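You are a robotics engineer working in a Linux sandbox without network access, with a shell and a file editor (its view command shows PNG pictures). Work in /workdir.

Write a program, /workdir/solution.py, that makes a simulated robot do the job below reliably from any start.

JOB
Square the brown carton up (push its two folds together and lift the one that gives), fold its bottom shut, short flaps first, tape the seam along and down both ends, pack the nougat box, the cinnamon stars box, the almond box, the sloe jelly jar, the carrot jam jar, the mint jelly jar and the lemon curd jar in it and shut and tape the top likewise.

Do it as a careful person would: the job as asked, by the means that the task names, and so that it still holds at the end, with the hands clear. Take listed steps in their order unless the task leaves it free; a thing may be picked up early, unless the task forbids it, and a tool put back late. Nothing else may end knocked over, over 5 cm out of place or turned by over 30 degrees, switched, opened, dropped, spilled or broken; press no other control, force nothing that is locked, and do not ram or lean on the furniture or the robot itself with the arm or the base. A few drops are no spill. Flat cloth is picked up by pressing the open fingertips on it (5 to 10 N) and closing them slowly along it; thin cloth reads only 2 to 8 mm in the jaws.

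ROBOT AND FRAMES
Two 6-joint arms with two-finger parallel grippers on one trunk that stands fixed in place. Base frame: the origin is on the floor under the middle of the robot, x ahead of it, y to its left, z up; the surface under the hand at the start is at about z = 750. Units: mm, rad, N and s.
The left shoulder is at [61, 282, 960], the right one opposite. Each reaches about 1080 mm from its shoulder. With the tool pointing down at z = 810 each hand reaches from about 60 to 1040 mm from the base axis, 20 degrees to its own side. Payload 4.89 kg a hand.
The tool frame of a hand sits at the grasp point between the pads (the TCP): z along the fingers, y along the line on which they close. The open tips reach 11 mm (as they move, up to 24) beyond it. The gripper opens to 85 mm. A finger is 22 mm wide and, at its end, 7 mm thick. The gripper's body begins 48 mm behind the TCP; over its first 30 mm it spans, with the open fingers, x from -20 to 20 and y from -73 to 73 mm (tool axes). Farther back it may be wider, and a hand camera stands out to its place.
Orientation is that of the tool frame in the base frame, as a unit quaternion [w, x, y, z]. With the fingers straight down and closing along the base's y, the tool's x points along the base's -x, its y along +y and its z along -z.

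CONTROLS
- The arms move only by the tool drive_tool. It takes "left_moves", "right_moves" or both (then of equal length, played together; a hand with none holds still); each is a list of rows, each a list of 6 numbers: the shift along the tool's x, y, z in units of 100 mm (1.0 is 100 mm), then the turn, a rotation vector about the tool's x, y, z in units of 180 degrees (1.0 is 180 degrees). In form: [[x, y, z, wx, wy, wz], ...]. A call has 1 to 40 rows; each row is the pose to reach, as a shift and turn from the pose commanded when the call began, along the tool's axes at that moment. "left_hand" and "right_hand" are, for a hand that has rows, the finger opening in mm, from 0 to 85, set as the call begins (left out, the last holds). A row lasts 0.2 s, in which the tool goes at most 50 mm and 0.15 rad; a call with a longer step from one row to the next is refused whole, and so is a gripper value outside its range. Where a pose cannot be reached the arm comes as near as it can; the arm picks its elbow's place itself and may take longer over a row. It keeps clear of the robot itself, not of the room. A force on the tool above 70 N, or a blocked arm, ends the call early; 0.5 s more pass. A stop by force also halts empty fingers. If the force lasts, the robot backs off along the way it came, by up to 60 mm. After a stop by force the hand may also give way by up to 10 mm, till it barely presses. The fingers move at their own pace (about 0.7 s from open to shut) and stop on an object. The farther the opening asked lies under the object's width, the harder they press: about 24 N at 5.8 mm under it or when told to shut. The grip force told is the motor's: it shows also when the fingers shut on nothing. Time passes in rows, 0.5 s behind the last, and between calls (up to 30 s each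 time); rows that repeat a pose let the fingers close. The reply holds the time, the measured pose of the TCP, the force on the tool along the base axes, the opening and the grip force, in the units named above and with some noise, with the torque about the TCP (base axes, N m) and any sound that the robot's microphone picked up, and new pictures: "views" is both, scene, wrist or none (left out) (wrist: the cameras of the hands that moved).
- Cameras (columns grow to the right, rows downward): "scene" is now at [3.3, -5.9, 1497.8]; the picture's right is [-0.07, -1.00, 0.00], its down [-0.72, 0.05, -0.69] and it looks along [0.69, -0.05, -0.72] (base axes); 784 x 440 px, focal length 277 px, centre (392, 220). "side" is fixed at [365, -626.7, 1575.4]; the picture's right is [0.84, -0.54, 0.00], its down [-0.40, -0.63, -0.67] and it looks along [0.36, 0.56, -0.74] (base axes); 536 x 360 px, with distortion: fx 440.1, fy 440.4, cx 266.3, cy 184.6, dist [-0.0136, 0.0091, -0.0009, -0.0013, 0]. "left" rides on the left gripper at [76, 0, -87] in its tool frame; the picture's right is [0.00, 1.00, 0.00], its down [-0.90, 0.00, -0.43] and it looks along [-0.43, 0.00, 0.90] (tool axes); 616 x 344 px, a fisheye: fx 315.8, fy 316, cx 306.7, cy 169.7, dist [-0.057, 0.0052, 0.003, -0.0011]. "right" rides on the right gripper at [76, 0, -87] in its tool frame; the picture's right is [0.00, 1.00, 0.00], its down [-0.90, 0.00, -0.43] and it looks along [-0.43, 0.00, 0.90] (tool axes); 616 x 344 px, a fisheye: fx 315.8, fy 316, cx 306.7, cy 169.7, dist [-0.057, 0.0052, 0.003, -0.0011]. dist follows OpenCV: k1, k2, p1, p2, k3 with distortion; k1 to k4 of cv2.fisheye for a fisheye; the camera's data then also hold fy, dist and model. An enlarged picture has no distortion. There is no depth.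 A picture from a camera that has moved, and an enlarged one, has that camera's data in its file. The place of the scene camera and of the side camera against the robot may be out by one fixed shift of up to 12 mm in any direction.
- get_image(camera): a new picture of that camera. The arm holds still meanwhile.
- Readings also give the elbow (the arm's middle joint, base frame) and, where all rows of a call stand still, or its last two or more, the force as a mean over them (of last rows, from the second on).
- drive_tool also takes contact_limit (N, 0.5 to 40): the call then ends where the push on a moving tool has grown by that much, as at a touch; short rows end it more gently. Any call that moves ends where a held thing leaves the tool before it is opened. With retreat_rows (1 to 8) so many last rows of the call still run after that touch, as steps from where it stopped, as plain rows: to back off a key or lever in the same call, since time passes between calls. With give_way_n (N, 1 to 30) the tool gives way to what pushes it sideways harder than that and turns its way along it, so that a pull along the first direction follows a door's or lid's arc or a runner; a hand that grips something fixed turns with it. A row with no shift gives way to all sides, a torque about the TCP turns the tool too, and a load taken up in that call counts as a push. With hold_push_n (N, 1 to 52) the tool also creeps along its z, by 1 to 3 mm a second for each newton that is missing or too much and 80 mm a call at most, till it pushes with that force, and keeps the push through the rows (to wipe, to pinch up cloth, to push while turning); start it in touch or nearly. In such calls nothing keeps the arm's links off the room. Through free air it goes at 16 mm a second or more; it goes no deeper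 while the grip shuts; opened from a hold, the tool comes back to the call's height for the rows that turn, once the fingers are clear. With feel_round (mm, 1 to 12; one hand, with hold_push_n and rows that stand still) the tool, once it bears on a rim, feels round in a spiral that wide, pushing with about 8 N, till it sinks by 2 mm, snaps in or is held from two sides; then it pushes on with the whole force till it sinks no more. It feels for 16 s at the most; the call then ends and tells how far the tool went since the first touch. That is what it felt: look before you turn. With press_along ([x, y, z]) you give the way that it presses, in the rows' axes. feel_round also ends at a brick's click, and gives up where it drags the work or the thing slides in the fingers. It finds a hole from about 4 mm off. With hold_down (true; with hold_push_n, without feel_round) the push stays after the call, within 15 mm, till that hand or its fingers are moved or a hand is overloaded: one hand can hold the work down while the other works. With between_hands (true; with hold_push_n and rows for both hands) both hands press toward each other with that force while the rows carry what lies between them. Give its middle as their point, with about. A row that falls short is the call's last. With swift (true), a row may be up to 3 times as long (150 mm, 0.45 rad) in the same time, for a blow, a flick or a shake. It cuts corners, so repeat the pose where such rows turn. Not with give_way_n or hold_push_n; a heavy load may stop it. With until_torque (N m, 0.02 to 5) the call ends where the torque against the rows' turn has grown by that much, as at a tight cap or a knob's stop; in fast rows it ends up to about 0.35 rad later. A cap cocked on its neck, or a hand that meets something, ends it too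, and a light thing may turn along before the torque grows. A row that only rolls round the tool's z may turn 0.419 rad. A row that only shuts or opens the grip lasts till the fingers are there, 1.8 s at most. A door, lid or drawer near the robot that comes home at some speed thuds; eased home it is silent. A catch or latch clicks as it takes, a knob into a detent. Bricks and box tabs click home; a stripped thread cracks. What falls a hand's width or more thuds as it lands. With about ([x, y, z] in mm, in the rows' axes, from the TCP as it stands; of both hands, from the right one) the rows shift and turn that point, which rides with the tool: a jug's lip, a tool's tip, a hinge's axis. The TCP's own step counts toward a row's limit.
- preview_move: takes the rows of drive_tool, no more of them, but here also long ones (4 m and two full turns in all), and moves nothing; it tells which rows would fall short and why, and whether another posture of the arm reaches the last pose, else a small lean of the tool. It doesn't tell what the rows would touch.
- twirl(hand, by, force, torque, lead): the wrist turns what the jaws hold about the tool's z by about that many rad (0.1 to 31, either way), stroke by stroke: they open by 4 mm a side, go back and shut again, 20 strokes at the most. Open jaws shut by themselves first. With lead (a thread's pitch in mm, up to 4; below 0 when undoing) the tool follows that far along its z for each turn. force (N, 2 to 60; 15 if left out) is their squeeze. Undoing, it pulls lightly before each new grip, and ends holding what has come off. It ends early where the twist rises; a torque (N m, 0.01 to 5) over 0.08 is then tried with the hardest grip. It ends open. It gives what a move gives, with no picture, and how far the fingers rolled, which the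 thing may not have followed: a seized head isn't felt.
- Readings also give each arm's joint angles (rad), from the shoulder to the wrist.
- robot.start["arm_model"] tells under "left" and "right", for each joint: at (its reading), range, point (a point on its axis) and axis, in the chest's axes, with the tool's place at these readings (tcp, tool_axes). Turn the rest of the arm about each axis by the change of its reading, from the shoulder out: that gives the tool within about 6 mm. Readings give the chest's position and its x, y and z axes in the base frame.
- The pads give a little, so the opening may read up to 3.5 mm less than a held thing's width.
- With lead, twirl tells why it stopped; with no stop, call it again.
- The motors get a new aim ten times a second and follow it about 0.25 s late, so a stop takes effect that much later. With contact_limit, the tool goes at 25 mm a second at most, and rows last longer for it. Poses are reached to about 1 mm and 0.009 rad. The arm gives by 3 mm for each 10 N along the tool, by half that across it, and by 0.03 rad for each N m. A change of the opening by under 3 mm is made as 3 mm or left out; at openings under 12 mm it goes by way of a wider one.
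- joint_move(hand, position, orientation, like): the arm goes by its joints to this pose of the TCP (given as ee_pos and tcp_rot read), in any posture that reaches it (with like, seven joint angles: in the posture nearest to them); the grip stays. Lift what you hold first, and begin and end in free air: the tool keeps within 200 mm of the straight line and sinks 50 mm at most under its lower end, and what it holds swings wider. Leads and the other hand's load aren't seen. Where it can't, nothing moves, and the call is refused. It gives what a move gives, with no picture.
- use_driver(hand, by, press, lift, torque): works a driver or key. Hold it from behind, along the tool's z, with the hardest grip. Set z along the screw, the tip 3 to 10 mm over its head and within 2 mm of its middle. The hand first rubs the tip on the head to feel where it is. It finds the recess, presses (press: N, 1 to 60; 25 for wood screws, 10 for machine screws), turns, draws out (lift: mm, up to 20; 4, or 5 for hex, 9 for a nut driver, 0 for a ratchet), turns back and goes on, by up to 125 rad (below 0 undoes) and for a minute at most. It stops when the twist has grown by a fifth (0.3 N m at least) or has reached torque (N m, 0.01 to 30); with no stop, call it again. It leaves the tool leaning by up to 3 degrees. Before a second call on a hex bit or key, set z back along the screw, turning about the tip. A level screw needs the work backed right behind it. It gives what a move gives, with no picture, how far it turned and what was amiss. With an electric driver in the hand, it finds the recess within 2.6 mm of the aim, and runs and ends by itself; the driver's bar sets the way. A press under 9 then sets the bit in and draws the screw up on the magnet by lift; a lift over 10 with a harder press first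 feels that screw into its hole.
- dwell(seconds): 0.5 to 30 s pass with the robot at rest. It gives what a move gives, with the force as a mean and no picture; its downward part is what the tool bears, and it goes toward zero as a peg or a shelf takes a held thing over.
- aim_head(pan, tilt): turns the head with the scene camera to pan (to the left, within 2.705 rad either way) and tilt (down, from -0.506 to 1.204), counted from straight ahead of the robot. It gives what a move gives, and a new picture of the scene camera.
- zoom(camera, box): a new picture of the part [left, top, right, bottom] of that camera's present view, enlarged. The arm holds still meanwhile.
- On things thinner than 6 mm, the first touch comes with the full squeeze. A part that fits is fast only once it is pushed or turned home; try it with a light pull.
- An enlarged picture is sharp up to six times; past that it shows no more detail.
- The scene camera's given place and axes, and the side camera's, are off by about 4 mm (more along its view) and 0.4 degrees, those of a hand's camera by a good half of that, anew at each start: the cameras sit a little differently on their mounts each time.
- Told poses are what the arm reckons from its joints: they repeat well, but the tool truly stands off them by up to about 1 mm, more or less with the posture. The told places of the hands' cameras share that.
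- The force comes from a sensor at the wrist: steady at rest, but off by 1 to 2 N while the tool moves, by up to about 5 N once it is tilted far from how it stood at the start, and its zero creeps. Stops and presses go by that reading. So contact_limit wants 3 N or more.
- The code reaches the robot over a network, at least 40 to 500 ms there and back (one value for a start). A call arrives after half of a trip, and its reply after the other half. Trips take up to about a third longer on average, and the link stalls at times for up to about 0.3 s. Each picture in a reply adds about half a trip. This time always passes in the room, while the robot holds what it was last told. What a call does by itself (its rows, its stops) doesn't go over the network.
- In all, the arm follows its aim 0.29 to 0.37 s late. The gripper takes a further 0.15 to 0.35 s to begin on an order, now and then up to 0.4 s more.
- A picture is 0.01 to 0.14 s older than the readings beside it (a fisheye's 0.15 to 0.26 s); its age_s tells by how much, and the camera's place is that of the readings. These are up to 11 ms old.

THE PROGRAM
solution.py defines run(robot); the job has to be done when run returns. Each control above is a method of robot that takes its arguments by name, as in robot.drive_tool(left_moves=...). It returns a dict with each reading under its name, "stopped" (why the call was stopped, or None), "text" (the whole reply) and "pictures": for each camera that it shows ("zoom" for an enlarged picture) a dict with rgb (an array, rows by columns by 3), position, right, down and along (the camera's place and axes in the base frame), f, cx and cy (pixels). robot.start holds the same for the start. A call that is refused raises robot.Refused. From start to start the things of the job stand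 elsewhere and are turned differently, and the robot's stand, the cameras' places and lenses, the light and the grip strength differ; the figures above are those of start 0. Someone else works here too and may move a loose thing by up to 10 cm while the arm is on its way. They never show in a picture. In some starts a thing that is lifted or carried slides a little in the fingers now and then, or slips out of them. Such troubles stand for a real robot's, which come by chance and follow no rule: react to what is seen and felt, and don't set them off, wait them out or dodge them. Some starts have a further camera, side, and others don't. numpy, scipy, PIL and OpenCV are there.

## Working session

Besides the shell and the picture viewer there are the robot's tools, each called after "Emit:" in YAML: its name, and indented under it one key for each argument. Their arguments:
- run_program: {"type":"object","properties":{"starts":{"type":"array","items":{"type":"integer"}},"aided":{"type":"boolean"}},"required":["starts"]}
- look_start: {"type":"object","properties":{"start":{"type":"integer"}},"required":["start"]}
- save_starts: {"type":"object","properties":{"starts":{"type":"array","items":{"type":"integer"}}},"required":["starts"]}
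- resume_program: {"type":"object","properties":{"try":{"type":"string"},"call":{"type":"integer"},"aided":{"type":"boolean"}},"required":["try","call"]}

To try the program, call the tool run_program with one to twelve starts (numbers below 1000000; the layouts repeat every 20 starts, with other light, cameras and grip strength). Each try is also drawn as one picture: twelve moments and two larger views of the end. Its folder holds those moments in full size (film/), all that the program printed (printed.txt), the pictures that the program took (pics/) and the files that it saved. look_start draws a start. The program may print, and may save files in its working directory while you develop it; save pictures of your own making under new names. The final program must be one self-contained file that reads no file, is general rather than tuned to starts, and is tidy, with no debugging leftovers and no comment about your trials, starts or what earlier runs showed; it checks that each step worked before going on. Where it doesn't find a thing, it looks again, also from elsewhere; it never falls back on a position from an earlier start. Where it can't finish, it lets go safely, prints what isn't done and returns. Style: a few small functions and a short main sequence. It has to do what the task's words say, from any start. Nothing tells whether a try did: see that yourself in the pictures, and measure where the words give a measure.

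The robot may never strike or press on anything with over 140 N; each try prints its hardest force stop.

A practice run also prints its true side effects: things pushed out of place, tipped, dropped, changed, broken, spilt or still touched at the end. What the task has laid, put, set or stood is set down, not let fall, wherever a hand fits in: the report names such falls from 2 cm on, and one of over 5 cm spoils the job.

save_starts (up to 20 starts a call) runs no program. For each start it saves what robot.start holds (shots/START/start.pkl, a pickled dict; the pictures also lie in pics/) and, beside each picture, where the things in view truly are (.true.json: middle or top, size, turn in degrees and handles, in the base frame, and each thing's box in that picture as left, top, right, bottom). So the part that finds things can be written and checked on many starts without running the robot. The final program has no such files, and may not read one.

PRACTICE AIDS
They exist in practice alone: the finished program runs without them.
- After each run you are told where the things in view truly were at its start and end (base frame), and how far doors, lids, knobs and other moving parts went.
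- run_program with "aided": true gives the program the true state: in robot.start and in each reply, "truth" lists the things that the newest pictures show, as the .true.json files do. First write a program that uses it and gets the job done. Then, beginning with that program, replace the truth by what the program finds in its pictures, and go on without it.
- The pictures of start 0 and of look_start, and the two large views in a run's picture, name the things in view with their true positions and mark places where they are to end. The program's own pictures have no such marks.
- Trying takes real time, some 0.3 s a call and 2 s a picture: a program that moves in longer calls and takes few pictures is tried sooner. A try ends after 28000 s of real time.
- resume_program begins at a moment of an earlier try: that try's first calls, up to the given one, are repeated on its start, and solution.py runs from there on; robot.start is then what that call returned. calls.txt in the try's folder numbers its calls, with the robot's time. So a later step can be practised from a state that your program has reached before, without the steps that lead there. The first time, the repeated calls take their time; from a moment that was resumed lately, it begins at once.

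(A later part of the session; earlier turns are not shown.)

Emit:
run_program:
  starts: [40,20,60,80,100,42,22,62,82,45,57,71]
  aided: true

```text
start 40: the program ran to its end; ended at 93 s after 40 calls; force stops 0; side effects: none; picture: runs/043_start40/film.png
truly, at the start (base frame, mm): nougat box middle [594.0, -335.0, 792.0], turned 165.0 degrees; brown carton inside top [613.0, 137.0, 838.0], turned -90.0 degrees; cinnamon stars box middle [753.0, -330.0, 792.0], turned -90.0 degrees; almond box middle [819.0, -330.0, 792.0], turned -90.0 degrees; sloe jelly jar middle [831.0, 365.0, 794.0], turned 56.0 degrees; carrot jam jar middle [630.0, 303.0, 794.0], turned -90.0 degrees; mint jelly jar middle [750.0, 404.0, 794.0], turned 24.0 degrees; lemon curd jar middle [631.0, 372.0, 794.0], turned -166.0 degrees; red tape gun middle [658.0, -204.0, 791.0], turned 3.0 degrees; brown carton left bottom flap middle [574.0, 170.0, 770.0], turned to 0.2 degrees (shut 90.0, open 0.0); brown carton back bottom flap middle [570.0, -8.0, 773.0], turned to 0.2 degrees (shut 90.0, open 0.0); brown carton front bottom flap middle [570.0, 137.0, 764.0], turned to -0.1 degrees (shut 90.0, open 0.0); brown carton back wall middle [655.0, -8.0, 773.0], turned to 178.0 degrees (shut 90.0, open 0.0); brown carton left wall middle [655.0, 170.0, 770.0], turned to 2.0 degrees (shut 90.0, open 0.0)
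truly, at the end (base frame, mm): brown carton middle [598.0, -18.0, 883.0], turned 7.0 degrees; nougat box middle [594.0, -335.0, 792.0], turned 165.0 degrees; brown carton inside top [589.0, 56.0, 926.0], turned 7.0 degrees; cinnamon stars box middle [753.0, -330.0, 792.0], turned -90.0 degrees; almond box middle [819.0, -330.0, 792.0], turned -90.0 degrees; sloe jelly jar middle [831.0, 365.0, 794.0], turned 56.0 degrees; carrot jam jar middle [630.0, 303.0, 794.0], turned -90.0 degrees; mint jelly jar middle [750.0, 404.0, 794.0], turned 24.0 degrees; lemon curd jar middle [631.0, 372.0, 794.0], turned -166.0 degrees; brown carton left bottom flap middle [492.0, 44.0, 965.0], turned to -0.3 degrees (shut 90.0, open 0.0); brown carton back bottom flap middle [599.0, 131.0, 969.0], turned to 0.2 degrees (shut 90.0, open 0.0); brown carton front bottom flap middle [598.0, -19.0, 969.0], turned to -1.4 degrees (shut 90.0, open 0.0); brown carton left wall middle [492.0, 44.0, 883.0], turned to 82.4 degrees (shut 90.0, open 0.0); brown carton back wall middle [599.0, 131.0, 883.0], turned to 97.6 degrees (shut 90.0, open 0.0); brown carton right bottom flap middle [704.0, 69.0, 965.0], turned to 1.4 degrees (shut 90.0, open 0.0); red tape gun middle [658.0, -204.0, 791.0], turned 3.0 degrees
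truly, parts that move: brown carton left bottom flap turns from 90 (shut) to 0 (open) degrees: 0.2 at the start, -2.3 to 0.2 on the way, -0.3 at the end; brown carton back bottom flap turns from 90 (shut) to 0 (open) degrees: 0.2 at the start, 0.2 to 0.2 on the way, 0.2 at the end; brown carton front bottom flap turns from 90 (shut) to 0 (open) degrees: -0.1 at the start, -1.5 to 0.2 on the way, -1.4 at the end; brown carton back wall turns from 90 (shut) to 0 (open) degrees: 178 at the start, 89.4 to 178 on the way, 97.6 at the end; brown carton left wall turns from 90 (shut) to 0 (open) degrees: 2 at the start, 2 to 90.6 on the way, 82.4 at the end; brown carton back top flap turns from 90 (shut) to 0 (open) degrees: 0.2 at the start, 0.2 to 0.2 on the way, 0.2 at the end; brown carton right bottom flap turns from 90 (shut) to 0 (open) degrees: -0.2 at the start, -0.2 to 2.2 on the way, 1.4 at the end; brown carton right wall turns from 90 (shut) to 0 (open) degrees: 2 at the start, 2 to 2 on the way, 2 at the end

start 20: the program ran to its end; ended at 97 s after 40 calls; force stops 0; side effects: none; picture: runs/043_start20/film.png
truly, at the start (base frame, mm): brown carton middle [655.0, 138.0, 764.0], turned -90.0 degrees; nougat box middle [594.0, -335.0, 792.0], turned 165.0 degrees; brown carton inside top [613.0, 137.0, 838.0], turned -90.0 degrees; cinnamon stars box middle [753.0, -330.0, 792.0], turned -90.0 degrees; almond box middle [819.0, -330.0, 792.0], turned -90.0 degrees; sloe jelly jar middle [831.0, 365.0, 794.0], turned 56.0 degrees; carrot jam jar middle [630.0, 303.0, 794.0], turned -90.0 degrees; mint jelly jar middle [750.0, 404.0, 794.0], turned 24.0 degrees; lemon curd jar middle [631.0, 372.0, 794.0], turned -166.0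 degrees; brown carton back bottom flap middle [570.0, -7.0, 773.0], turned to 0.2 degrees (shut 90.0, open 0.0); red tape gun middle [659.0, -204.0, 791.0], turned 3.0 degrees; brown carton back wall middle [655.0, -7.0, 773.0], turned to 178.0 degrees (shut 90.0, open 0.0); parcel work board middle [665.0, 20.0, 756.0], turned -90.0 degrees; brown carton back top flap middle [740.0, -7.0, 773.0], turned to 0.2 degrees (shut 90.0, open 0.0); brown carton front bottom flap middle [570.0, 138.0, 764.0], turned to -0.1 degrees (shut 90.0, open 0.0); brown carton left bottom flap middle [574.0, 170.0, 770.0], turned to 0.2 degrees (shut 90.0, open 0.0)
truly, at the end (base frame, mm): brown carton middle [598.0, -21.0, 883.0], turned 6.0 degrees; nougat box middle [594.0, -335.0, 792.0], turned 165.0 degrees; brown carton inside top [591.0, 53.0, 926.0], turned 6.0 degrees; cinnamon stars box middle [753.0, -330.0, 792.0], turned -90.0 degrees; almond box middle [819.0, -330.0, 792.0], turned -90.0 degrees; sloe jelly jar middle [831.0, 365.0, 794.0], turned 57.0 degrees; carrot jam jar middle [630.0, 303.0, 794.0], turned -90.0 degrees; mint jelly jar middle [750.0, 404.0, 794.0], turned 24.0 degrees; lemon curd jar middle [631.0, 372.0, 794.0], turned -166.0 degrees; brown carton left bottom flap middle [493.0, 43.0, 965.0], turned to -0.4 degrees (shut 90.0, open 0.0); brown carton back bottom flap middle [600.0, 127.0, 969.0], turned to 0.2 degrees (shut 90.0, open 0.0); brown carton front bottom flap middle [598.0, -22.0, 969.0], turned to -1.1 degrees (shut 90.0, open 0.0); brown carton left wall middle [493.0, 43.0, 883.0], turned to 83.4 degrees (shut 90.0, open 0.0); brown carton back wall middle [600.0, 127.0, 883.0], turned to 96.6 degrees (shut 90.0, open 0.0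); brown carton right bottom flap middle [705.0, 63.0, 965.0], turned to 1.3 degrees (shut 90.0, open 0.0); brown carton right wall middle [706.0, 63.0, 883.0], turned to 83.4 degrees (shut 90.0, open 0.0)
truly, parts that move: brown carton back bottom flap turns from 90 (shut) to 0 (open) degrees: 0.2 at the start, 0.2 to 0.2 on the way, 0.2 at the end; brown carton back wall turns from 90 (shut) to 0 (open) degrees: 178 at the start, 89.5 to 178 on the way, 96.6 at the end; brown carton back top flap turns from 90 (shut) to 0 (open) degrees: 0.2 at the start, 0.2 to 0.2 on the way, 0.2 at the end; brown carton front bottom flap turns from 90 (shut) to 0 (open) degrees: -0.1 at the start, -1.1 to 0.6 on the way, -1.1 at the end; brown carton left bottom flap turns from 90 (shut) to 0 (open) degrees: 0.2 at the start, -1.3 to 0.2 on the way, -0.4 at the end; brown carton left wall turns from 90 (shut) to 0 (open) degrees: 2 at the start, 2 to 90.5 on the way, 83.4 at the end; brown carton right bottom flap turns from 90 (shut) to 0 (open) degrees: -0.2 at the start, -0.2 to 1.5 on the way, 1.3 at the end; brown carton right wall turns from 90 (shut) to 0 (open) degrees: 2 at the start, 2 to 83.4 on the way, 83.4 at the end

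start 60: the program ran to its end; ended at 102 s after 41 calls; force stops 0; side effects: none; picture: runs/043_start60/film.png
truly, at the start (base frame, mm): nougat box middle [594.0, -335.0, 792.0], turned 165.0 degrees; brown carton inside top [613.0, 137.0, 838.0], turned -90.0 degrees; cinnamon stars box middle [753.0, -330.0, 792.0], turned -90.0 degrees; almond box middle [819.0, -330.0, 792.0], turned -90.0 degrees; sloe jelly jar middle [831.0, 365.0, 794.0], turned 56.0 degrees; carrot jam jar middle [630.0, 303.0, 794.0], turned -90.0 degrees; mint jelly jar middle [750.0, 404.0, 794.0], turned 24.0 degrees; lemon curd jar middle [631.0, 372.0, 794.0], turned -166.0 degrees; red tape gun middle [658.0, -204.0, 791.0], turned 3.0 degrees; brown carton back bottom flap middle [570.0, -8.0, 773.0], turned to 0.2 degrees (shut 90.0, open 0.0); brown carton back wall middle [655.0, -8.0, 773.0], turned to 178.0 degrees (shut 90.0, open 0.0); brown carton left bottom flap middle [574.0, 170.0, 770.0], turned to 0.2 degrees (shut 90.0, open 0.0); brown carton back top flap middle [740.0, -8.0, 773.0], turned to 0.2 degrees (shut 90.0, open 0.0); parcel work board middle [665.0, 20.0, 756.0], turned -90.0 degrees; brown carton front bottom flap middle [570.0, 137.0, 764.0], turned to -0.1 degrees (shut 90.0, open 0.0); brown carton left wall middle [655.0, 170.0, 770.0], turned to 2.0 degrees (shut 90.0, open 0.0)
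truly, at the end (base frame, mm): brown carton middle [598.0, -17.0, 883.0], turned 6.0 degrees; nougat box middle [594.0, -335.0, 792.0], turned 165.0 degrees; brown carton inside top [590.0, 57.0, 926.0], turned 6.0 degrees; cinnamon stars box middle [753.0, -330.0, 792.0], turned -90.0 degrees; almond box middle [819.0, -330.0, 792.0], turned -90.0 degrees; sloe jelly jar middle [831.0, 365.0, 794.0], turned 56.0 degrees; carrot jam jar middle [630.0, 303.0, 794.0], turned -90.0 degrees; mint jelly jar middle [750.0, 404.0, 794.0], turned 24.0 degrees; lemon curd jar middle [631.0, 372.0, 794.0], turned -166.0 degrees; brown carton left bottom flap middle [492.0, 46.0, 965.0], turned to -0.5 degrees (shut 90.0, open 0.0); brown carton back bottom flap middle [600.0, 131.0, 969.0], turned to 0.2 degrees (shut 90.0, open 0.0); brown carton front bottom flap middle [598.0, -18.0, 969.0], turned to -1.4 degrees (shut 90.0, open 0.0); brown carton left wall middle [493.0, 46.0, 883.0], turned to 82.6 degrees (shut 90.0, open 0.0); brown carton back wall middle [600.0, 132.0, 883.0], turned to 97.4 degrees (shut 90.0, open 0.0); brown carton right bottom flap middle [705.0, 69.0, 965.0], turned to 0.8 degrees (shut 90.0, open 0.0); red tape gun middle [658.0, -204.0, 791.0], turned 3.0 degrees
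truly, parts that move: brown carton back bottom flap turns from 90 (shut) to 0 (open) degrees: 0.2 at the start, 0.2 to 0.2 on the way, 0.2 at the end; brown carton back wall turns from 90 (shut) to 0 (open) degrees: 178 at the start, 89.7 to 178 on the way, 97.4 at the end; brown carton left bottom flap turns from 90 (shut) to 0 (open) degrees: 0.2 at the start, -1.8 to 0.2 on the way, -0.5 at the end; brown carton back top flap turns from 90 (shut) to 0 (open) degrees: 0.2 at the start, 0.2 to 0.2 on the way, 0.2 at the end; brown carton front bottom flap turns from 90 (shut) to 0 (open) degrees: -0.1 at the start, -1.5 to 0.3 on the way, -1.4 at the end; brown carton left wall turns from 90 (shut) to 0 (open) degrees: 2 at the start, 2 to 90.3 on the way, 82.6 at the end; brown carton right bottom flap turns from 90 (shut) to 0 (open) degrees: -0.2 at the start, -0.2 to 1.3 on the way, 0.8 at the end; brown carton right wall turns from 90 (shut) to 0 (open) degrees: 2 at the start, 2 to 2 on the way, 2 at the end

start 80: the program ran to its end; ended at 100 s after 41 calls; force stops 0; side effects: none; picture: runs/043_start80/film.png
truly, at the start (base frame, mm): brown carton middle [655.0, 138.0, 764.0], turned -90.0 degrees; nougat box middle [594.0, -335.0, 792.0], turned 165.0 degrees; brown carton inside top [613.0, 137.0, 838.0], turned -90.0 degrees; cinnamon stars box middle [753.0, -330.0, 792.0], turned -90.0 degrees; almond box middle [819.0, -330.0, 792.0], turned -90.0 degrees; sloe jelly jar middle [831.0, 365.0, 794.0], turned 56.0 degrees; carrot jam jar middle [630.0, 303.0, 794.0], turned -90.0 degrees; mint jelly jar middle [750.0, 404.0, 794.0], turned 24.0 degrees; lemon curd jar middle [631.0, 372.0, 794.0], turned -166.0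 degrees; red tape gun middle [659.0, -204.0, 791.0], turned 3.0 degrees; brown carton left wall middle [655.0, 170.0, 770.0], turned to 2.0 degrees (shut 90.0, open 0.0); brown carton left bottom flap middle [574.0, 170.0, 770.0], turned to 0.2 degrees (shut 90.0, open 0.0); brown carton back bottom flap middle [570.0, -7.0, 773.0], turned to 0.2 degrees (shut 90.0, open 0.0); brown carton left top flap middle [736.0, 170.0, 770.0], turned to 0.2 degrees (shut 90.0, open 0.0); brown carton front bottom flap middle [570.0, 138.0, 764.0], turned to -0.1 degrees (shut 90.0, open 0.0); brown carton back wall middle [655.0, -7.0, 773.0], turned to 178.0 degrees (shut 90.0, open 0.0)
truly, at the end (base frame, mm): brown carton middle [605.0, -18.0, 883.0], turned 7.0 degrees; nougat box middle [594.0, -335.0, 792.0], turned 165.0 degrees; brown carton inside top [596.0, 56.0, 926.0], turned 7.0 degrees; cinnamon stars box middle [753.0, -330.0, 792.0], turned -90.0 degrees; almond box middle [819.0, -330.0, 792.0], turned -90.0 degrees; sloe jelly jar middle [831.0, 365.0, 794.0], turned 56.0 degrees; carrot jam jar middle [630.0, 303.0, 794.0], turned -90.0 degrees; mint jelly jar middle [750.0, 404.0, 794.0], turned 24.0 degrees; lemon curd jar middle [631.0, 372.0, 794.0], turned -166.0 degrees; brown carton left bottom flap middle [499.0, 44.0, 965.0], turned to -0.4 degrees (shut 90.0, open 0.0); brown carton back bottom flap middle [606.0, 131.0, 969.0], turned to 0.2 degrees (shut 90.0, open 0.0); brown carton front bottom flap middle [605.0, -19.0, 969.0], turned to -1.5 degrees (shut 90.0, open 0.0); brown carton left wall middle [499.0, 44.0, 883.0], turned to 82.6 degrees (shut 90.0, open 0.0); brown carton back wall middle [606.0, 131.0, 883.0], turned to 97.4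 degrees (shut 90.0, open 0.0); brown carton right bottom flap middle [711.0, 68.0, 965.0], turned to 1.2 degrees (shut 90.0, open 0.0); red tape gun middle [659.0, -204.0, 791.0], turned 3.0 degrees
truly, parts that move: brown carton left wall turns from 90 (shut) to 0 (open) degrees: 2 at the start, 2 to 90.1 on the way, 82.6 at the end; brown carton left bottom flap turns from 90 (shut) to 0 (open) degrees: 0.2 at the start, -1.3 to 0.2 on the way, -0.4 at the end; brown carton back bottom flap turns from 90 (shut) to 0 (open) degrees: 0.2 at the start, 0.2 to 0.2 on the way, 0.2 at the end; brown carton left top flap turns from 90 (shut) to 0 (open) degrees: 0.2 at the start, 0.2 to 0.8 on the way, 0.8 at the end; brown carton front bottom flap turns from 90 (shut) to 0 (open) degrees: -0.1 at the start, -1.5 to 0.6 on the way, -1.5 at the end; brown carton back wall turns from 90 (shut) to 0 (open) degrees: 178 at the start, 89.9 to 178 on the way, 97.4 at the end; brown carton back top flap turns from 90 (shut) to 0 (open) degrees: 0.2 at the start, 0.2 to 0.2 on the way, 0.2 at the end; brown carton right bottom flap turns from 90 (shut) to 0 (open) degrees: -0.2 at the start, -0.2 to 1.7 on the way, 1.2 at the end

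start 100: the program ran to its end; ended at 96 s after 40 calls; force stops 0; side effects: none; picture: runs/043_start100/film.png
truly, at the start (base frame, mm): nougat box middle [594.0, -335.0, 792.0], turned 165.0 degrees; brown carton inside top [613.0, 137.0, 838.0], turned -90.0 degrees; cinnamon stars box middle [753.0, -330.0, 792.0], turned -90.0 degrees; almond box middle [819.0, -330.0, 792.0], turned -90.0 degrees; sloe jelly jar middle [831.0, 365.0, 794.0], turned 56.0 degrees; carrot jam jar middle [630.0, 303.0, 794.0], turned -90.0 degrees; mint jelly jar middle [750.0, 404.0, 794.0], turned 24.0 degrees; lemon curd jar middle [631.0, 372.0, 794.0], turned -166.0 degrees; red tape gun middle [659.0, -204.0, 791.0], turned 3.0 degrees; brown carton left bottom flap middle [574.0, 170.0, 770.0], turned to 0.2 degrees (shut 90.0, open 0.0); brown carton back bottom flap middle [570.0, -7.0, 773.0], turned to 0.2 degrees (shut 90.0, open 0.0); brown carton front bottom flap middle [570.0, 138.0, 764.0], turned to -0.1 degrees (shut 90.0, open 0.0); brown carton left wall middle [655.0, 170.0, 770.0], turned to 2.0 degrees (shut 90.0, open 0.0); brown carton back wall middle [655.0, -7.0, 773.0], turned to 178.0 degrees (shut 90.0, open 0.0)
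truly, at the end (base frame, mm): brown carton middle [603.0, -18.0, 883.0], turned 6.0 degrees; nougat box middle [594.0, -335.0, 792.0], turned 165.0 degrees; brown carton inside top [595.0, 56.0, 926.0], turned 6.0 degrees; cinnamon stars box middle [753.0, -330.0, 792.0], turned -90.0 degrees; almond box middle [819.0, -330.0, 792.0], turned -90.0 degrees; sloe jelly jar middle [831.0, 365.0, 794.0], turned 56.0 degrees; carrot jam jar middle [630.0, 303.0, 794.0], turned -90.0 degrees; mint jelly jar middle [750.0, 404.0, 794.0], turned 24.0 degrees; lemon curd jar middle [631.0, 372.0, 794.0], turned -166.0 degrees; brown carton left bottom flap middle [497.0, 46.0, 965.0], turned to -0.2 degrees (shut 90.0, open 0.0); brown carton back bottom flap middle [604.0, 131.0, 969.0], turned to 0.2 degrees (shut 90.0, open 0.0); brown carton front bottom flap middle [603.0, -18.0, 969.0], turned to -0.2 degrees (shut 90.0, open 0.0); brown carton left wall middle [497.0, 46.0, 883.0], turned to 83.3 degrees (shut 90.0, open 0.0); brown carton back wall middle [604.0, 131.0, 883.0], turned to 96.7 degrees (shut 90.0, open 0.0); brown carton right bottom flap middle [710.0, 67.0, 965.0], turned to 0.5 degrees (shut 90.0, open 0.0); red tape gun middle [659.0, -204.0, 791.0], turned 3.0 degrees
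truly, parts that move: brown carton left bottom flap turns from 90 (shut) to 0 (open) degrees: 0.2 at the start, -1 to 0.2 on the way, -0.2 at the end; brown carton back bottom flap turns from 90 (shut) to 0 (open) degrees: 0.2 at the start, 0.2 to 0.2 on the way, 0.2 at the end; brown carton front bottom flap turns from 90 (shut) to 0 (open) degrees: -0.1 at the start, -0.2 to 0.1 on the way, -0.2 at the end; brown carton left wall turns from 90 (shut) to 0 (open) degrees: 2 at the start, 2 to 90 on the way, 83.3 at the end; brown carton back wall turns from 90 (shut) to 0 (open) degrees: 178 at the start, 90 to 178 on the way, 96.7 at the end; brown carton back top flap turns from 90 (shut) to 0 (open) degrees: 0.2 at the start, 0.2 to 0.2 on the way, 0.2 at the end; brown carton right bottom flap turns from 90 (shut) to 0 (open) degrees: -0.2 at the start, -0.2 to 0.7 on the way, 0.5 at the end; brown carton left top flap turns from 90 (shut) to 0 (open) degrees: 0.2 at the start, 0.2 to 0.3 on the way, 0.3 at the end

start 42: the program ran to its end; ended at 100 s after 41 calls; force stops 0; side effects: none; picture: runs/043_start42/film.png
truly, at the start (base frame, mm): brown carton middle [555.0, 187.0, 764.0], turned -90.0 degrees; nougat box middle [518.0, -278.0, 792.0], turned 93.0 degrees; brown carton inside top [513.0, 187.0, 838.0], turned -90.0 degrees; cinnamon stars box middle [722.0, -316.0, 792.0], turned 164.0 degrees; almond box middle [582.0, -311.0, 792.0], turned 52.0 degrees; sloe jelly jar middle [634.0, 432.0, 794.0], turned -26.0 degrees; carrot jam jar middle [461.0, 399.0, 794.0], turned 116.0 degrees; mint jelly jar middle [572.0, 333.0, 794.0], turned -60.0 degrees; lemon curd jar middle [726.0, 327.0, 794.0], turned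 147.0 degrees; red tape gun middle [559.0, -154.0, 791.0], turned 3.0 degrees; brown carton back wall middle [555.0, 42.0, 773.0], turned to 178.0 degrees (shut 90.0, open 0.0); brown carton back bottom flap middle [470.0, 43.0, 773.0], turned to 0.0 degrees (shut 90.0, open 0.0); brown carton back top flap middle [640.0, 42.0, 773.0], turned to 0.0 degrees (shut 90.0, open 0.0); parcel work board middle [565.0, 70.0, 756.0], turned -90.0 degrees; brown carton left top flap middle [636.0, 220.0, 770.0], turned to 0.0 degrees (shut 90.0, open 0.0); brown carton left wall middle [555.0, 220.0, 770.0], turned to 2.0 degrees (shut 90.0, open 0.0)
truly, at the end (base frame, mm): brown carton middle [525.0, 31.0, 883.0], turned 7.0 degrees; nougat box middle [518.0, -278.0, 792.0], turned 93.0 degrees; brown carton inside top [516.0, 105.0, 926.0], turned 7.0 degrees; cinnamon stars box middle [722.0, -316.0, 792.0], turned 164.0 degrees; almond box middle [582.0, -311.0, 792.0], turned 52.0 degrees; sloe jelly jar middle [634.0, 432.0, 794.0], turned -26.0 degrees; carrot jam jar middle [461.0, 399.0, 794.0], turned 116.0 degrees; mint jelly jar middle [572.0, 333.0, 794.0], turned -60.0 degrees; lemon curd jar middle [726.0, 327.0, 794.0], turned 147.0 degrees; brown carton left bottom flap middle [420.0, 93.0, 965.0], turned to -0.3 degrees (shut 90.0, open 0.0); brown carton back bottom flap middle [526.0, 180.0, 969.0], turned to 0.0 degrees (shut 90.0, open 0.0); brown carton front bottom flap middle [525.0, 30.0, 969.0], turned to -1.4 degrees (shut 90.0, open 0.0); brown carton left wall middle [420.0, 93.0, 883.0], turned to 82.3 degrees (shut 90.0, open 0.0); brown carton back wall middle [526.0, 180.0, 883.0], turned to 97.7 degrees (shut 90.0, open 0.0); brown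 carton right bottom flap middle [631.0, 118.0, 965.0], turned to 1.3 degrees (shut 90.0, open 0.0); red tape gun middle [559.0, -154.0, 791.0], turned 3.0 degrees
truly, parts that move: brown carton back wall turns from 90 (shut) to 0 (open) degrees: 178 at the start, 89.5 to 178 on the way, 97.7 at the end; brown carton back bottom flap turns from 90 (shut) to 0 (open) degrees: 0 at the start, 0 to 0 on the way, 0 at the end; brown carton back top flap turns from 90 (shut) to 0 (open) degrees: 0 at the start, 0 to 0 on the way, 0 at the end; brown carton left top flap turns from 90 (shut) to 0 (open) degrees: 0 at the start, 0 to 0 on the way, 0 at the end; brown carton left wall turns from 90 (shut) to 0 (open) degrees: 2 at the start, 2 to 90.5 on the way, 82.3 at the end; brown carton left bottom flap turns from 90 (shut) to 0 (open) degrees: 0 at the start, -1.7 to 0.7 on the way, -0.3 at the end; brown carton front bottom flap turns from 90 (shut) to 0 (open) degrees: -0 at the start, -1.5 to 0.1 on the way, -1.4 at the end; brown carton front top flap turns from 90 (shut) to 0 (open) degrees: -0 at the start, -0 to -0 on the way, -0 at the end

start 22: the program ran to its end; ended at 110 s after 41 calls; force stops 0; side effects: none; picture: runs/043_start22/film.png
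truly, at the start (base frame, mm): brown carton middle [555.0, 187.0, 764.0], turned -90.0 degrees; nougat box middle [518.0, -278.0, 792.0], turned 93.0 degrees; brown carton inside top [513.0, 187.0, 838.0], turned -90.0 degrees; cinnamon stars box middle [722.0, -316.0, 792.0], turned 164.0 degrees; almond box middle [582.0, -311.0, 792.0], turned 52.0 degrees; sloe jelly jar middle [634.0, 432.0, 794.0], turned -26.0 degrees; carrot jam jar middle [461.0, 399.0, 794.0], turned 116.0 degrees; mint jelly jar middle [572.0, 333.0, 794.0], turned -60.0 degrees; lemon curd jar middle [726.0, 327.0, 794.0], turned 147.0 degrees; red tape gun middle [559.0, -154.0, 791.0], turned 3.0 degrees; brown carton back wall middle [555.0, 42.0, 773.0], turned to 178.0 degrees (shut 90.0, open 0.0); brown carton back bottom flap middle [470.0, 43.0, 773.0], turned to 0.0 degrees (shut 90.0, open 0.0); brown carton back top flap middle [640.0, 42.0, 773.0], turned to 0.0 degrees (shut 90.0, open 0.0); parcel work board middle [565.0, 70.0, 756.0], turned -90.0 degrees; brown carton left wall middle [555.0, 220.0, 770.0], turned to 2.0 degrees (shut 90.0, open 0.0); brown carton left bottom flap middle [474.0, 220.0, 770.0], turned to 0.0 degrees (shut 90.0, open 0.0)
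truly, at the end (base frame, mm): brown carton middle [527.0, 31.0, 883.0], turned 7.0 degrees; nougat box middle [518.0, -278.0, 792.0], turned 93.0 degrees; brown carton inside top [518.0, 105.0, 926.0], turned 7.0 degrees; cinnamon stars box middle [722.0, -316.0, 792.0], turned 164.0 degrees; almond box middle [582.0, -311.0, 792.0], turned 52.0 degrees; sloe jelly jar middle [634.0, 432.0, 794.0], turned -26.0 degrees; carrot jam jar middle [461.0, 399.0, 794.0], turned 116.0 degrees; mint jelly jar middle [572.0, 333.0, 794.0], turned -60.0 degrees; lemon curd jar middle [726.0, 327.0, 794.0], turned 147.0 degrees; brown carton left bottom flap middle [420.0, 94.0, 965.0], turned to -0.5 degrees (shut 90.0, open 0.0); brown carton back bottom flap middle [527.0, 180.0, 969.0], turned to 0.1 degrees (shut 90.0, open 0.0); brown carton front bottom flap middle [527.0, 30.0, 969.0], turned to -1.5 degrees (shut 90.0, open 0.0); brown carton left wall middle [421.0, 94.0, 883.0], turned to 83.0 degrees (shut 90.0, open 0.0); brown carton back wall middle [527.0, 180.0, 883.0], turned to 97.0 degrees (shut 90.0, open 0.0); brown carton right bottom flap middle [632.0, 117.0, 965.0], turned to 1.0 degrees (shut 90.0, open 0.0); red tape gun middle [559.0, -154.0, 791.0], turned 3.0 degrees
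truly, parts that move: brown carton back wall turns from 90 (shut) to 0 (open) degrees: 178 at the start, 89.3 to 178 on the way, 97 at the end; brown carton back bottom flap turns from 90 (shut) to 0 (open) degrees: 0 at the start, 0 to 0.1 on the way, 0.1 at the end; brown carton back top flap turns from 90 (shut) to 0 (open) degrees: 0 at the start, 0 to 0 on the way, 0 at the end; brown carton left wall turns from 90 (shut) to 0 (open) degrees: 2 at the start, 2 to 90.7 on the way, 83 at the end; brown carton left bottom flap turns from 90 (shut) to 0 (open) degrees: 0 at the start, -1.8 to 0 on the way, -0.5 at the end; brown carton left top flap turns from 90 (shut) to 0 (open) degrees: 0 at the start, 0 to 0 on the way, 0 at the end; brown carton front bottom flap turns from 90 (shut) to 0 (open) degrees: -0 at the start, -1.5 to -0 on the way, -1.5 at the end; brown carton front top flap turns from 90 (shut) to 0 (open) degrees: -0 at the start, -0 to -0 on the way, -0 at the end

start 62: the program ran to its end; ended at 120 s after 52 calls; force stops 0; side effects: none; picture: runs/043_start62/film.png
truly, at the start (base frame, mm): brown carton middle [555.0, 187.0, 764.0], turned -90.0 degrees; nougat box middle [518.0, -278.0, 792.0], turned 93.0 degrees; brown carton inside top [513.0, 187.0, 838.0], turned -90.0 degrees; cinnamon stars box middle [722.0, -316.0, 792.0], turned 164.0 degrees; almond box middle [582.0, -311.0, 792.0], turned 52.0 degrees; sloe jelly jar middle [634.0, 432.0, 794.0], turned -26.0 degrees; carrot jam jar middle [461.0, 399.0, 794.0], turned 116.0 degrees; mint jelly jar middle [572.0, 333.0, 794.0], turned -60.0 degrees; lemon curd jar middle [726.0, 327.0, 794.0], turned 147.0 degrees; red tape gun middle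 [559.0, -154.0, 791.0], turned 3.0 degrees; brown carton back top flap middle [640.0, 42.0, 773.0], turned to 0.0 degrees (shut 90.0, open 0.0); brown carton back wall middle [555.0, 42.0, 773.0], turned to 178.0 degrees (shut 90.0, open 0.0); brown carton right bottom flap middle [474.0, 10.0, 766.0], turned to -0.0 degrees (shut 90.0, open 0.0); brown carton back bottom flap middle [470.0, 43.0, 773.0], turned to 0.0 degrees (shut 90.0, open 0.0); parcel work board middle [565.0, 70.0, 756.0], turned -90.0 degrees; carton leaflet middle [856.0, 49.0, 883.0], turned -90.0 degrees
truly, at the end (base frame, mm): brown carton middle [525.0, 30.0, 883.0], turned 6.0 degrees; nougat box middle [518.0, -278.0, 792.0], turned 93.0 degrees; brown carton inside top [518.0, 104.0, 926.0], turned 6.0 degrees; cinnamon stars box middle [722.0, -316.0, 792.0], turned 164.0 degrees; almond box middle [582.0, -311.0, 792.0], turned 52.0 degrees; sloe jelly jar middle [634.0, 432.0, 794.0], turned -26.0 degrees; carrot jam jar middle [461.0, 399.0, 794.0], turned 116.0 degrees; mint jelly jar middle [572.0, 333.0, 794.0], turned -60.0 degrees; lemon curd jar middle [726.0, 327.0, 794.0], turned 147.0 degrees; brown carton left bottom flap middle [419.0, 94.0, 965.0], turned to -0.4 degrees (shut 90.0, open 0.0); brown carton back bottom flap middle [527.0, 179.0, 969.0], turned to 0.0 degrees (shut 90.0, open 0.0); brown carton front bottom flap middle [525.0, 29.0, 969.0], turned to -1.4 degrees (shut 90.0, open 0.0); brown carton left wall middle [420.0, 94.0, 883.0], turned to 83.4 degrees (shut 90.0, open 0.0); brown carton back wall middle [527.0, 179.0, 883.0], turned to 96.6 degrees (shut 90.0, open 0.0); brown carton right bottom flap middle [632.0, 115.0, 965.0], turned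 to 0.7 degrees (shut 90.0, open 0.0); brown carton right wall middle [632.0, 115.0, 883.0], turned to 83.4 degrees (shut 90.0, open 0.0)
truly, parts that move: brown carton back top flap turns from 90 (shut) to 0 (open) degrees: 0 at the start, 0 to 0 on the way, 0 at the end; brown carton back wall turns from 90 (shut) to 0 (open) degrees: 178 at the start, 90.1 to 178 on the way, 96.6 at the end; brown carton right bottom flap turns from 90 (shut) to 0 (open) degrees: -0 at the start, -0 to 1.2 on the way, 0.7 at the end; brown carton back bottom flap turns from 90 (shut) to 0 (open) degrees: 0 at the start, 0 to 0 on the way, 0 at the end; brown carton left wall turns from 90 (shut) to 0 (open) degrees: 2 at the start, 2 to 89.9 on the way, 83.4 at the end; brown carton left bottom flap turns from 90 (shut) to 0 (open) degrees: 0 at the start, -1.3 to 0.2 on the way, -0.4 at the end; brown carton left top flap turns from 90 (shut) to 0 (open) degrees: 0 at the start, 0 to 0 on the way, 0 at the end; brown carton front bottom flap turns from 90 (shut) to 0 (open) degrees: -0 at the start, -1.4 to -0 on the way, -1.4 at the end

start 82: the program ran to its end; ended at 117 s after 48 calls; force stops 0; side effects: none; picture: runs/043_start82/film.png
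truly, at the start (base frame, mm): brown carton middle [555.0, 187.0, 764.0], turned -90.0 degrees; nougat box middle [518.0, -278.0, 792.0], turned 93.0 degrees; brown carton inside top [513.0, 187.0, 838.0], turned -90.0 degrees; cinnamon stars box middle [722.0, -316.0, 792.0], turned 164.0 degrees; almond box middle [582.0, -311.0, 792.0], turned 52.0 degrees; sloe jelly jar middle [634.0, 432.0, 794.0], turned -26.0 degrees; carrot jam jar middle [461.0, 399.0, 794.0], turned 116.0 degrees; mint jelly jar middle [572.0, 333.0, 794.0], turned -60.0 degrees; lemon curd jar middle [726.0, 327.0, 794.0], turned 147.0 degrees; red tape gun middle [559.0, -154.0, 791.0], turned 3.0 degrees; brown carton left wall middle [555.0, 220.0, 770.0], turned to 2.0 degrees (shut 90.0, open 0.0); brown carton left top flap middle [636.0, 220.0, 770.0], turned to 0.0 degrees (shut 90.0, open 0.0); brown carton right wall middle [555.0, 10.0, 766.0], turned to 2.0 degrees (shut 90.0, open 0.0); brown carton back top flap middle [640.0, 42.0, 773.0], turned to 0.0 degrees (shut 90.0, open 0.0); brown carton back wall middle [555.0, 42.0, 773.0], turned to 178.0 degrees (shut 90.0, open 0.0); brown carton left bottom flap middle [474.0, 220.0, 770.0], turned to 0.0 degrees (shut 90.0, open 0.0)
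truly, at the end (base frame, mm): brown carton middle [535.0, 182.0, 764.0], turned -98.0 degrees; nougat box middle [518.0, -278.0, 792.0], turned 93.0 degrees; brown carton inside top [493.0, 188.0, 838.0], turned -98.0 degrees; cinnamon stars box middle [722.0, -316.0, 792.0], turned 164.0 degrees; almond box middle [582.0, -311.0, 792.0], turned 52.0 degrees; sloe jelly jar middle [634.0, 432.0, 794.0], turned -26.0 degrees; carrot jam jar middle [461.0, 399.0, 794.0], turned 116.0 degrees; mint jelly jar middle [572.0, 333.0, 794.0], turned -60.0 degrees; lemon curd jar middle [726.0, 327.0, 794.0], turned 147.0 degrees; brown carton left wall middle [541.0, 221.0, 795.0], turned to 22.2 degrees (shut 90.0, open 0.0); brown carton left bottom flap middle [460.0, 232.0, 795.0], turned to -0.7 degrees (shut 90.0, open 0.0); brown carton left top flap middle [621.0, 209.0, 795.0], turned to 0.1 degrees (shut 90.0, open 0.0); red tape gun middle [558.0, -154.0, 791.0], turned 3.0 degrees; brown carton front bottom flap middle [451.0, 194.0, 764.0], turned to 0.1 degrees (shut 90.0, open 0.0); brown carton front top flap middle [619.0, 170.0, 764.0], turned to 0.6 degrees (shut 90.0, open 0.0); brown carton back wall middle [516.0, 49.0, 822.0], turned to 157.8 degrees (shut 90.0, open 0.0)
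truly, parts that move: brown carton left wall turns from 90 (shut) to 0 (open) degrees: 2 at the start, 2 to 41.7 on the way, 22.2 at the end; brown carton left top flap turns from 90 (shut) to 0 (open) degrees: 0 at the start, 0 to 0.1 on the way, 0.1 at the end; brown carton right wall turns from 90 (shut) to 0 (open) degrees: 2 at the start, 2 to 41.7 on the way, 22.2 at the end; brown carton back top flap turns from 90 (shut) to 0 (open) degrees: 0 at the start, 0 to 0 on the way, 0 at the end; brown carton back wall turns from 90 (shut) to 0 (open) degrees: 178 at the start, 138.3 to 178 on the way, 157.8 at the end; brown carton left bottom flap turns from 90 (shut) to 0 (open) degrees: 0 at the start, -0.7 to 0 on the way, -0.7 at the end; brown carton front bottom flap turns from 90 (shut) to 0 (open) degrees: -0 at the start, -0 to 0.1 on the way, 0.1 at the end; brown carton front top flap turns from 90 (shut) to 0 (open) degrees: -0 at the start, -0 to 0.6 on the way, 0.6 at the end

start 45: the program ran to its end; ended at 108 s after 48 calls; force stops 0; side effects: none; picture: runs/043_start45/film.png
truly, at the start (base frame, mm): brown carton middle [555.0, 87.0, 764.0], turned -90.0 degrees; nougat box middle [522.0, -408.0, 792.0], turned -81.0 degrees; brown carton inside top [513.0, 87.0, 838.0], turned -90.0 degrees; cinnamon stars box middle [636.0, -403.0, 792.0], turned 94.0 degrees; almond box middle [719.0, -380.0, 792.0], turned -90.0 degrees; sloe jelly jar middle [686.0, 287.0, 794.0], turned 40.0 degrees; carrot jam jar middle [510.0, 288.0, 794.0], turned -151.0 degrees; mint jelly jar middle [600.0, 263.0, 794.0], turned 149.0 degrees; lemon curd jar middle [711.0, 150.0, 794.0], turned -177.0 degrees; red tape gun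 middle [558.0, -254.0, 791.0], turned 3.0 degrees; brown carton right wall middle [555.0, -90.0, 766.0], turned to 2.0 degrees (shut 90.0, open 0.0); brown carton left wall middle [555.0, 120.0, 770.0], turned to 2.0 degrees (shut 90.0, open 0.0); brown carton left top flap middle [636.0, 120.0, 770.0], turned to 0.0 degrees (shut 90.0, open 0.0); brown carton back wall middle [555.0, -58.0, 773.0], turned to 178.0 degrees (shut 90.0, open 0.0); brown carton right bottom flap middle [474.0, -90.0, 766.0], turned to -0.0 degrees (shut 90.0, open 0.0); brown carton back top flap middle [640.0, -58.0, 773.0], turned to 0.0 degrees (shut 90.0, open 0.0)
truly, at the end (base frame, mm): brown carton middle [537.0, 147.0, 764.0], turned -106.0 degrees; nougat box middle [522.0, -408.0, 792.0], turned -81.0 degrees; brown carton inside top [497.0, 159.0, 838.0], turned -106.0 degrees; cinnamon stars box middle [636.0, -403.0, 792.0], turned 94.0 degrees; almond box middle [719.0, -380.0, 792.0], turned -90.0 degrees; sloe jelly jar middle [686.0, 287.0, 794.0], turned 40.0 degrees; carrot jam jar middle [510.0, 288.0, 794.0], turned -151.0 degrees; mint jelly jar middle [601.0, 264.0, 794.0], turned 149.0 degrees; lemon curd jar middle [711.0, 150.0, 794.0], turned -177.0 degrees; red tape gun middle [558.0, -254.0, 791.0], turned 3.0 degrees; brown carton left bottom flap middle [469.0, 204.0, 786.0], turned to -0.8 degrees (shut 90.0, open 0.0); brown carton left wall middle [547.0, 181.0, 786.0], turned to 14.3 degrees (shut 90.0, open 0.0); brown carton left top flap middle [625.0, 158.0, 785.0], turned to 0.1 degrees (shut 90.0, open 0.0); brown carton front bottom flap middle [456.0, 171.0, 764.0], turned to 0.2 degrees (shut 90.0, open 0.0); brown carton front top flap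 middle [619.0, 123.0, 764.0], turned to 0.8 degrees (shut 90.0, open 0.0); brown carton right top flap middle [566.0, -44.0, 782.0], turned to 0.9 degrees (shut 90.0, open 0.0)
truly, parts that move: brown carton right wall turns from 90 (shut) to 0 (open) degrees: 2 at the start, 2 to 39.4 on the way, 14.3 at the end; brown carton left wall turns from 90 (shut) to 0 (open) degrees: 2 at the start, 2 to 39.4 on the way, 14.3 at the end; brown carton left top flap turns from 90 (shut) to 0 (open) degrees: 0 at the start, 0 to 0.1 on the way, 0.1 at the end; brown carton back wall turns from 90 (shut) to 0 (open) degrees: 178 at the start, 140.6 to 178 on the way, 165.7 at the end; brown carton right bottom flap turns from 90 (shut) to 0 (open) degrees: -0 at the start, -0 to 0.4 on the way, 0 at the end; brown carton back top flap turns from 90 (shut) to 0 (open) degrees: 0 at the start, 0 to 0 on the way, 0 at the end; brown carton left bottom flap turns from 90 (shut) to 0 (open) degrees: 0 at the start, -0.8 to 0 on the way, -0.8 at the end; brown carton right top flap turns from 90 (shut) to 0 (open) degrees: -0 at the start, -0 to 1.1 on the way, 0.9 at the end

start 57: the program ran to its end; ended at 116 s after 50 calls; force stops 0; side effects: none; picture: runs/043_start57/film.png
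truly, at the start (base frame, mm): brown carton middle [599.0, 32.0, 764.0], turned -90.0 degrees; nougat box middle [553.0, -463.0, 792.0], turned 3.0 degrees; brown carton inside top [557.0, 32.0, 838.0], turned -90.0 degrees; cinnamon stars box middle [748.0, -119.0, 792.0], turned -73.0 degrees; almond box middle [700.0, -426.0, 792.0], turned 12.0 degrees; sloe jelly jar middle [773.0, 301.0, 794.0], turned -153.0 degrees; carrot jam jar middle [521.0, 233.0, 794.0], turned 78.0 degrees; mint jelly jar middle [741.0, 185.0, 794.0], turned -158.0 degrees; lemon curd jar middle [619.0, 267.0, 794.0], turned -23.0 degrees; red tape gun middle [601.0, -309.0, 791.0], turned 3.0 degrees; brown carton left wall middle [600.0, 64.0, 770.0], turned to 2.0 degrees (shut 90.0, open 0.0); brown carton left bottom flap middle [518.0, 65.0, 770.0], turned to 0.0 degrees (shut 90.0, open 0.0); brown carton left top flap middle [681.0, 64.0, 770.0], turned to 0.0 degrees (shut 90.0, open 0.0); brown carton front bottom flap middle [514.0, 32.0, 764.0], turned to -0.0 degrees (shut 90.0, open 0.0); brown carton front top flap middle [685.0, 31.0, 764.0], turned to -0.0 degrees (shut 90.0, open 0.0); brown carton back top flap middle [684.0, -114.0, 773.0], turned to 0.0 degrees (shut 90.0, open 0.0)
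truly, at the end (base frame, mm): brown carton middle [658.0, 20.0, 764.0], turned -100.0 degrees; nougat box middle [553.0, -463.0, 792.0], turned 3.0 degrees; brown carton inside top [617.0, 27.0, 838.0], turned -100.0 degrees; cinnamon stars box middle [774.0, -121.0, 792.0], turned -100.0 degrees; almond box middle [700.0, -426.0, 792.0], turned 12.0 degrees; sloe jelly jar middle [773.0, 301.0, 794.0], turned -153.0 degrees; carrot jam jar middle [521.0, 233.0, 794.0], turned 78.0 degrees; mint jelly jar middle [741.0, 184.0, 794.0], turned -158.0 degrees; lemon curd jar middle [619.0, 267.0, 794.0], turned -23.0 degrees; red tape gun middle [601.0, -309.0, 791.0], turned 3.0 degrees; brown carton back top flap middle [717.0, -136.0, 790.0], turned to 0.0 degrees (shut 90.0, open 0.0); brown carton right top flap middle [708.0, -168.0, 775.0], turned to 0.2 degrees (shut 90.0, open 0.0); brown carton back wall middle [634.0, -121.0, 790.0], turned to 171.1 degrees (shut 90.0, open 0.0); brown carton back bottom flap middle [550.0, -106.0, 790.0], turned to 0.6 degrees (shut 90.0, open 0.0); brown carton right bottom flap middle [548.0, -140.0, 775.0], turned to -0.2 degrees (shut 90.0, open 0.0); carton leaflet middle [908.0, -91.0, 883.0], turned -91.0 degrees
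truly, parts that move: brown carton left wall turns from 90 (shut) to 0 (open) degrees: 2 at the start, 2 to 38 on the way, 2 at the end; brown carton left bottom flap turns from 90 (shut) to 0 (open) degrees: 0 at the start, -0.8 to 0 on the way, -0.8 at the end; brown carton left top flap turns from 90 (shut) to 0 (open) degrees: 0 at the start, 0 to 0 on the way, 0 at the end; brown carton front bottom flap turns from 90 (shut) to 0 (open) degrees: -0 at the start, -0 to 1.1 on the way, 1 at the end; brown carton front top flap turns from 90 (shut) to 0 (open) degrees: -0 at the start, -0 to -0 on the way, -0 at the end; brown carton back top flap turns from 90 (shut) to 0 (open) degrees: 0 at the start, 0 to 0 on the way, 0 at the end; brown carton back bottom flap turns from 90 (shut) to 0 (open) degrees: 0 at the start, -0.8 to 0.8 on the way, 0.6 at the end; brown carton back wall turns from 90 (shut) to 0 (open) degrees: 178 at the start, 142 to 178 on the way, 171.1 at the end

start 71: the program ran to its end; ended at 92 s after 40 calls; force stops 0; side effects: none; picture: runs/043_start71/film.png
truly, at the start (base frame, mm): brown carton middle [601.0, 24.0, 764.0], turned -90.0 degrees; nougat box middle [629.0, -443.0, 792.0], turned -90.0 degrees; brown carton inside top [558.0, 25.0, 838.0], turned -90.0 degrees; cinnamon stars box middle [701.0, -467.0, 792.0], turned 61.0 degrees; almond box middle [761.0, -444.0, 792.0], turned -90.0 degrees; sloe jelly jar middle [717.0, 283.0, 794.0], turned -167.0 degrees; carrot jam jar middle [580.0, 245.0, 794.0], turned -106.0 degrees; mint jelly jar middle [670.0, 184.0, 794.0], turned -19.0 degrees; lemon curd jar middle [749.0, 171.0, 794.0], turned 167.0 degrees; red tape gun middle [601.0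, -317.0, 791.0], turned 3.0 degrees; brown carton left bottom flap middle [520.0, 58.0, 770.0], turned to 0.0 degrees (shut 90.0, open 0.0); brown carton left wall middle [601.0, 57.0, 770.0], turned to 2.0 degrees (shut 90.0, open 0.0); brown carton back wall middle [599.0, -120.0, 773.0], turned to 178.0 degrees (shut 90.0, open 0.0); brown carton back bottom flap middle [514.0, -120.0, 773.0], turned to 0.0 degrees (shut 90.0, open 0.0); brown carton front bottom flap middle [515.0, 25.0, 764.0], turned to -0.0 degrees (shut 90.0, open 0.0); brown carton back top flap middle [684.0, -121.0, 773.0], turned to 0.0 degrees (shut 90.0, open 0.0)
truly, at the end (base frame, mm): brown carton middle [543.0, -61.0, 883.0], turned 7.0 degrees; nougat box middle [629.0, -443.0, 792.0], turned -90.0 degrees; brown carton inside top [534.0, 13.0, 926.0], turned 7.0 degrees; cinnamon stars box middle [701.0, -467.0, 792.0], turned 61.0 degrees; almond box middle [761.0, -444.0, 792.0], turned -90.0 degrees; sloe jelly jar middle [717.0, 283.0, 794.0], turned -167.0 degrees; carrot jam jar middle [580.0, 245.0, 794.0], turned -106.0 degrees; mint jelly jar middle [670.0, 184.0, 794.0], turned -19.0 degrees; lemon curd jar middle [749.0, 171.0, 794.0], turned 167.0 degrees; brown carton left bottom flap middle [437.0, 1.0, 965.0], turned to -0.6 degrees (shut 90.0, open 0.0); brown carton back bottom flap middle [544.0, 88.0, 969.0], turned to 0.0 degrees (shut 90.0, open 0.0); brown carton front bottom flap middle [543.0, -62.0, 969.0], turned to -1.5 degrees (shut 90.0, open 0.0); brown carton left wall middle [438.0, 1.0, 883.0], turned to 82.6 degrees (shut 90.0, open 0.0); brown carton back wall middle [544.0, 88.0, 883.0], turned to 97.4 degrees (shut 90.0, open 0.0); brown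 carton right bottom flap middle [649.0, 26.0, 965.0], turned to 0.9 degrees (shut 90.0, open 0.0); brown carton right wall middle [650.0, 26.0, 883.0], turned to 82.6 degrees (shut 90.0, open 0.0)
truly, parts that move: brown carton left bottom flap turns from 90 (shut) to 0 (open) degrees: 0 at the start, -1.6 to 0 on the way, -0.6 at the end; brown carton left wall turns from 90 (shut) to 0 (open) degrees: 2 at the start, 2 to 90.3 on the way, 82.6 at the end; brown carton back wall turns from 90 (shut) to 0 (open) degrees: 178 at the start, 89.7 to 178 on the way, 97.4 at the end; brown carton back bottom flap turns from 90 (shut) to 0 (open) degrees: 0 at the start, 0 to 0 on the way, 0 at the end; brown carton front bottom flap turns from 90 (shut) to 0 (open) degrees: -0 at the start, -1.5 to -0 on the way, -1.5 at the end; brown carton back top flap turns from 90 (shut) to 0 (open) degrees: 0 at the start, 0 to 0 on the way, 0 at the end; brown carton right bottom flap turns from 90 (shut) to 0 (open) degrees: -0 at the start, -0 to 1.3 on the way, 0.9 at the end; brown carton right wall turns from 90 (shut) to 0 (open) degrees: 2 at the start, 2 to 82.6 on the way, 82.6 at the end
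```

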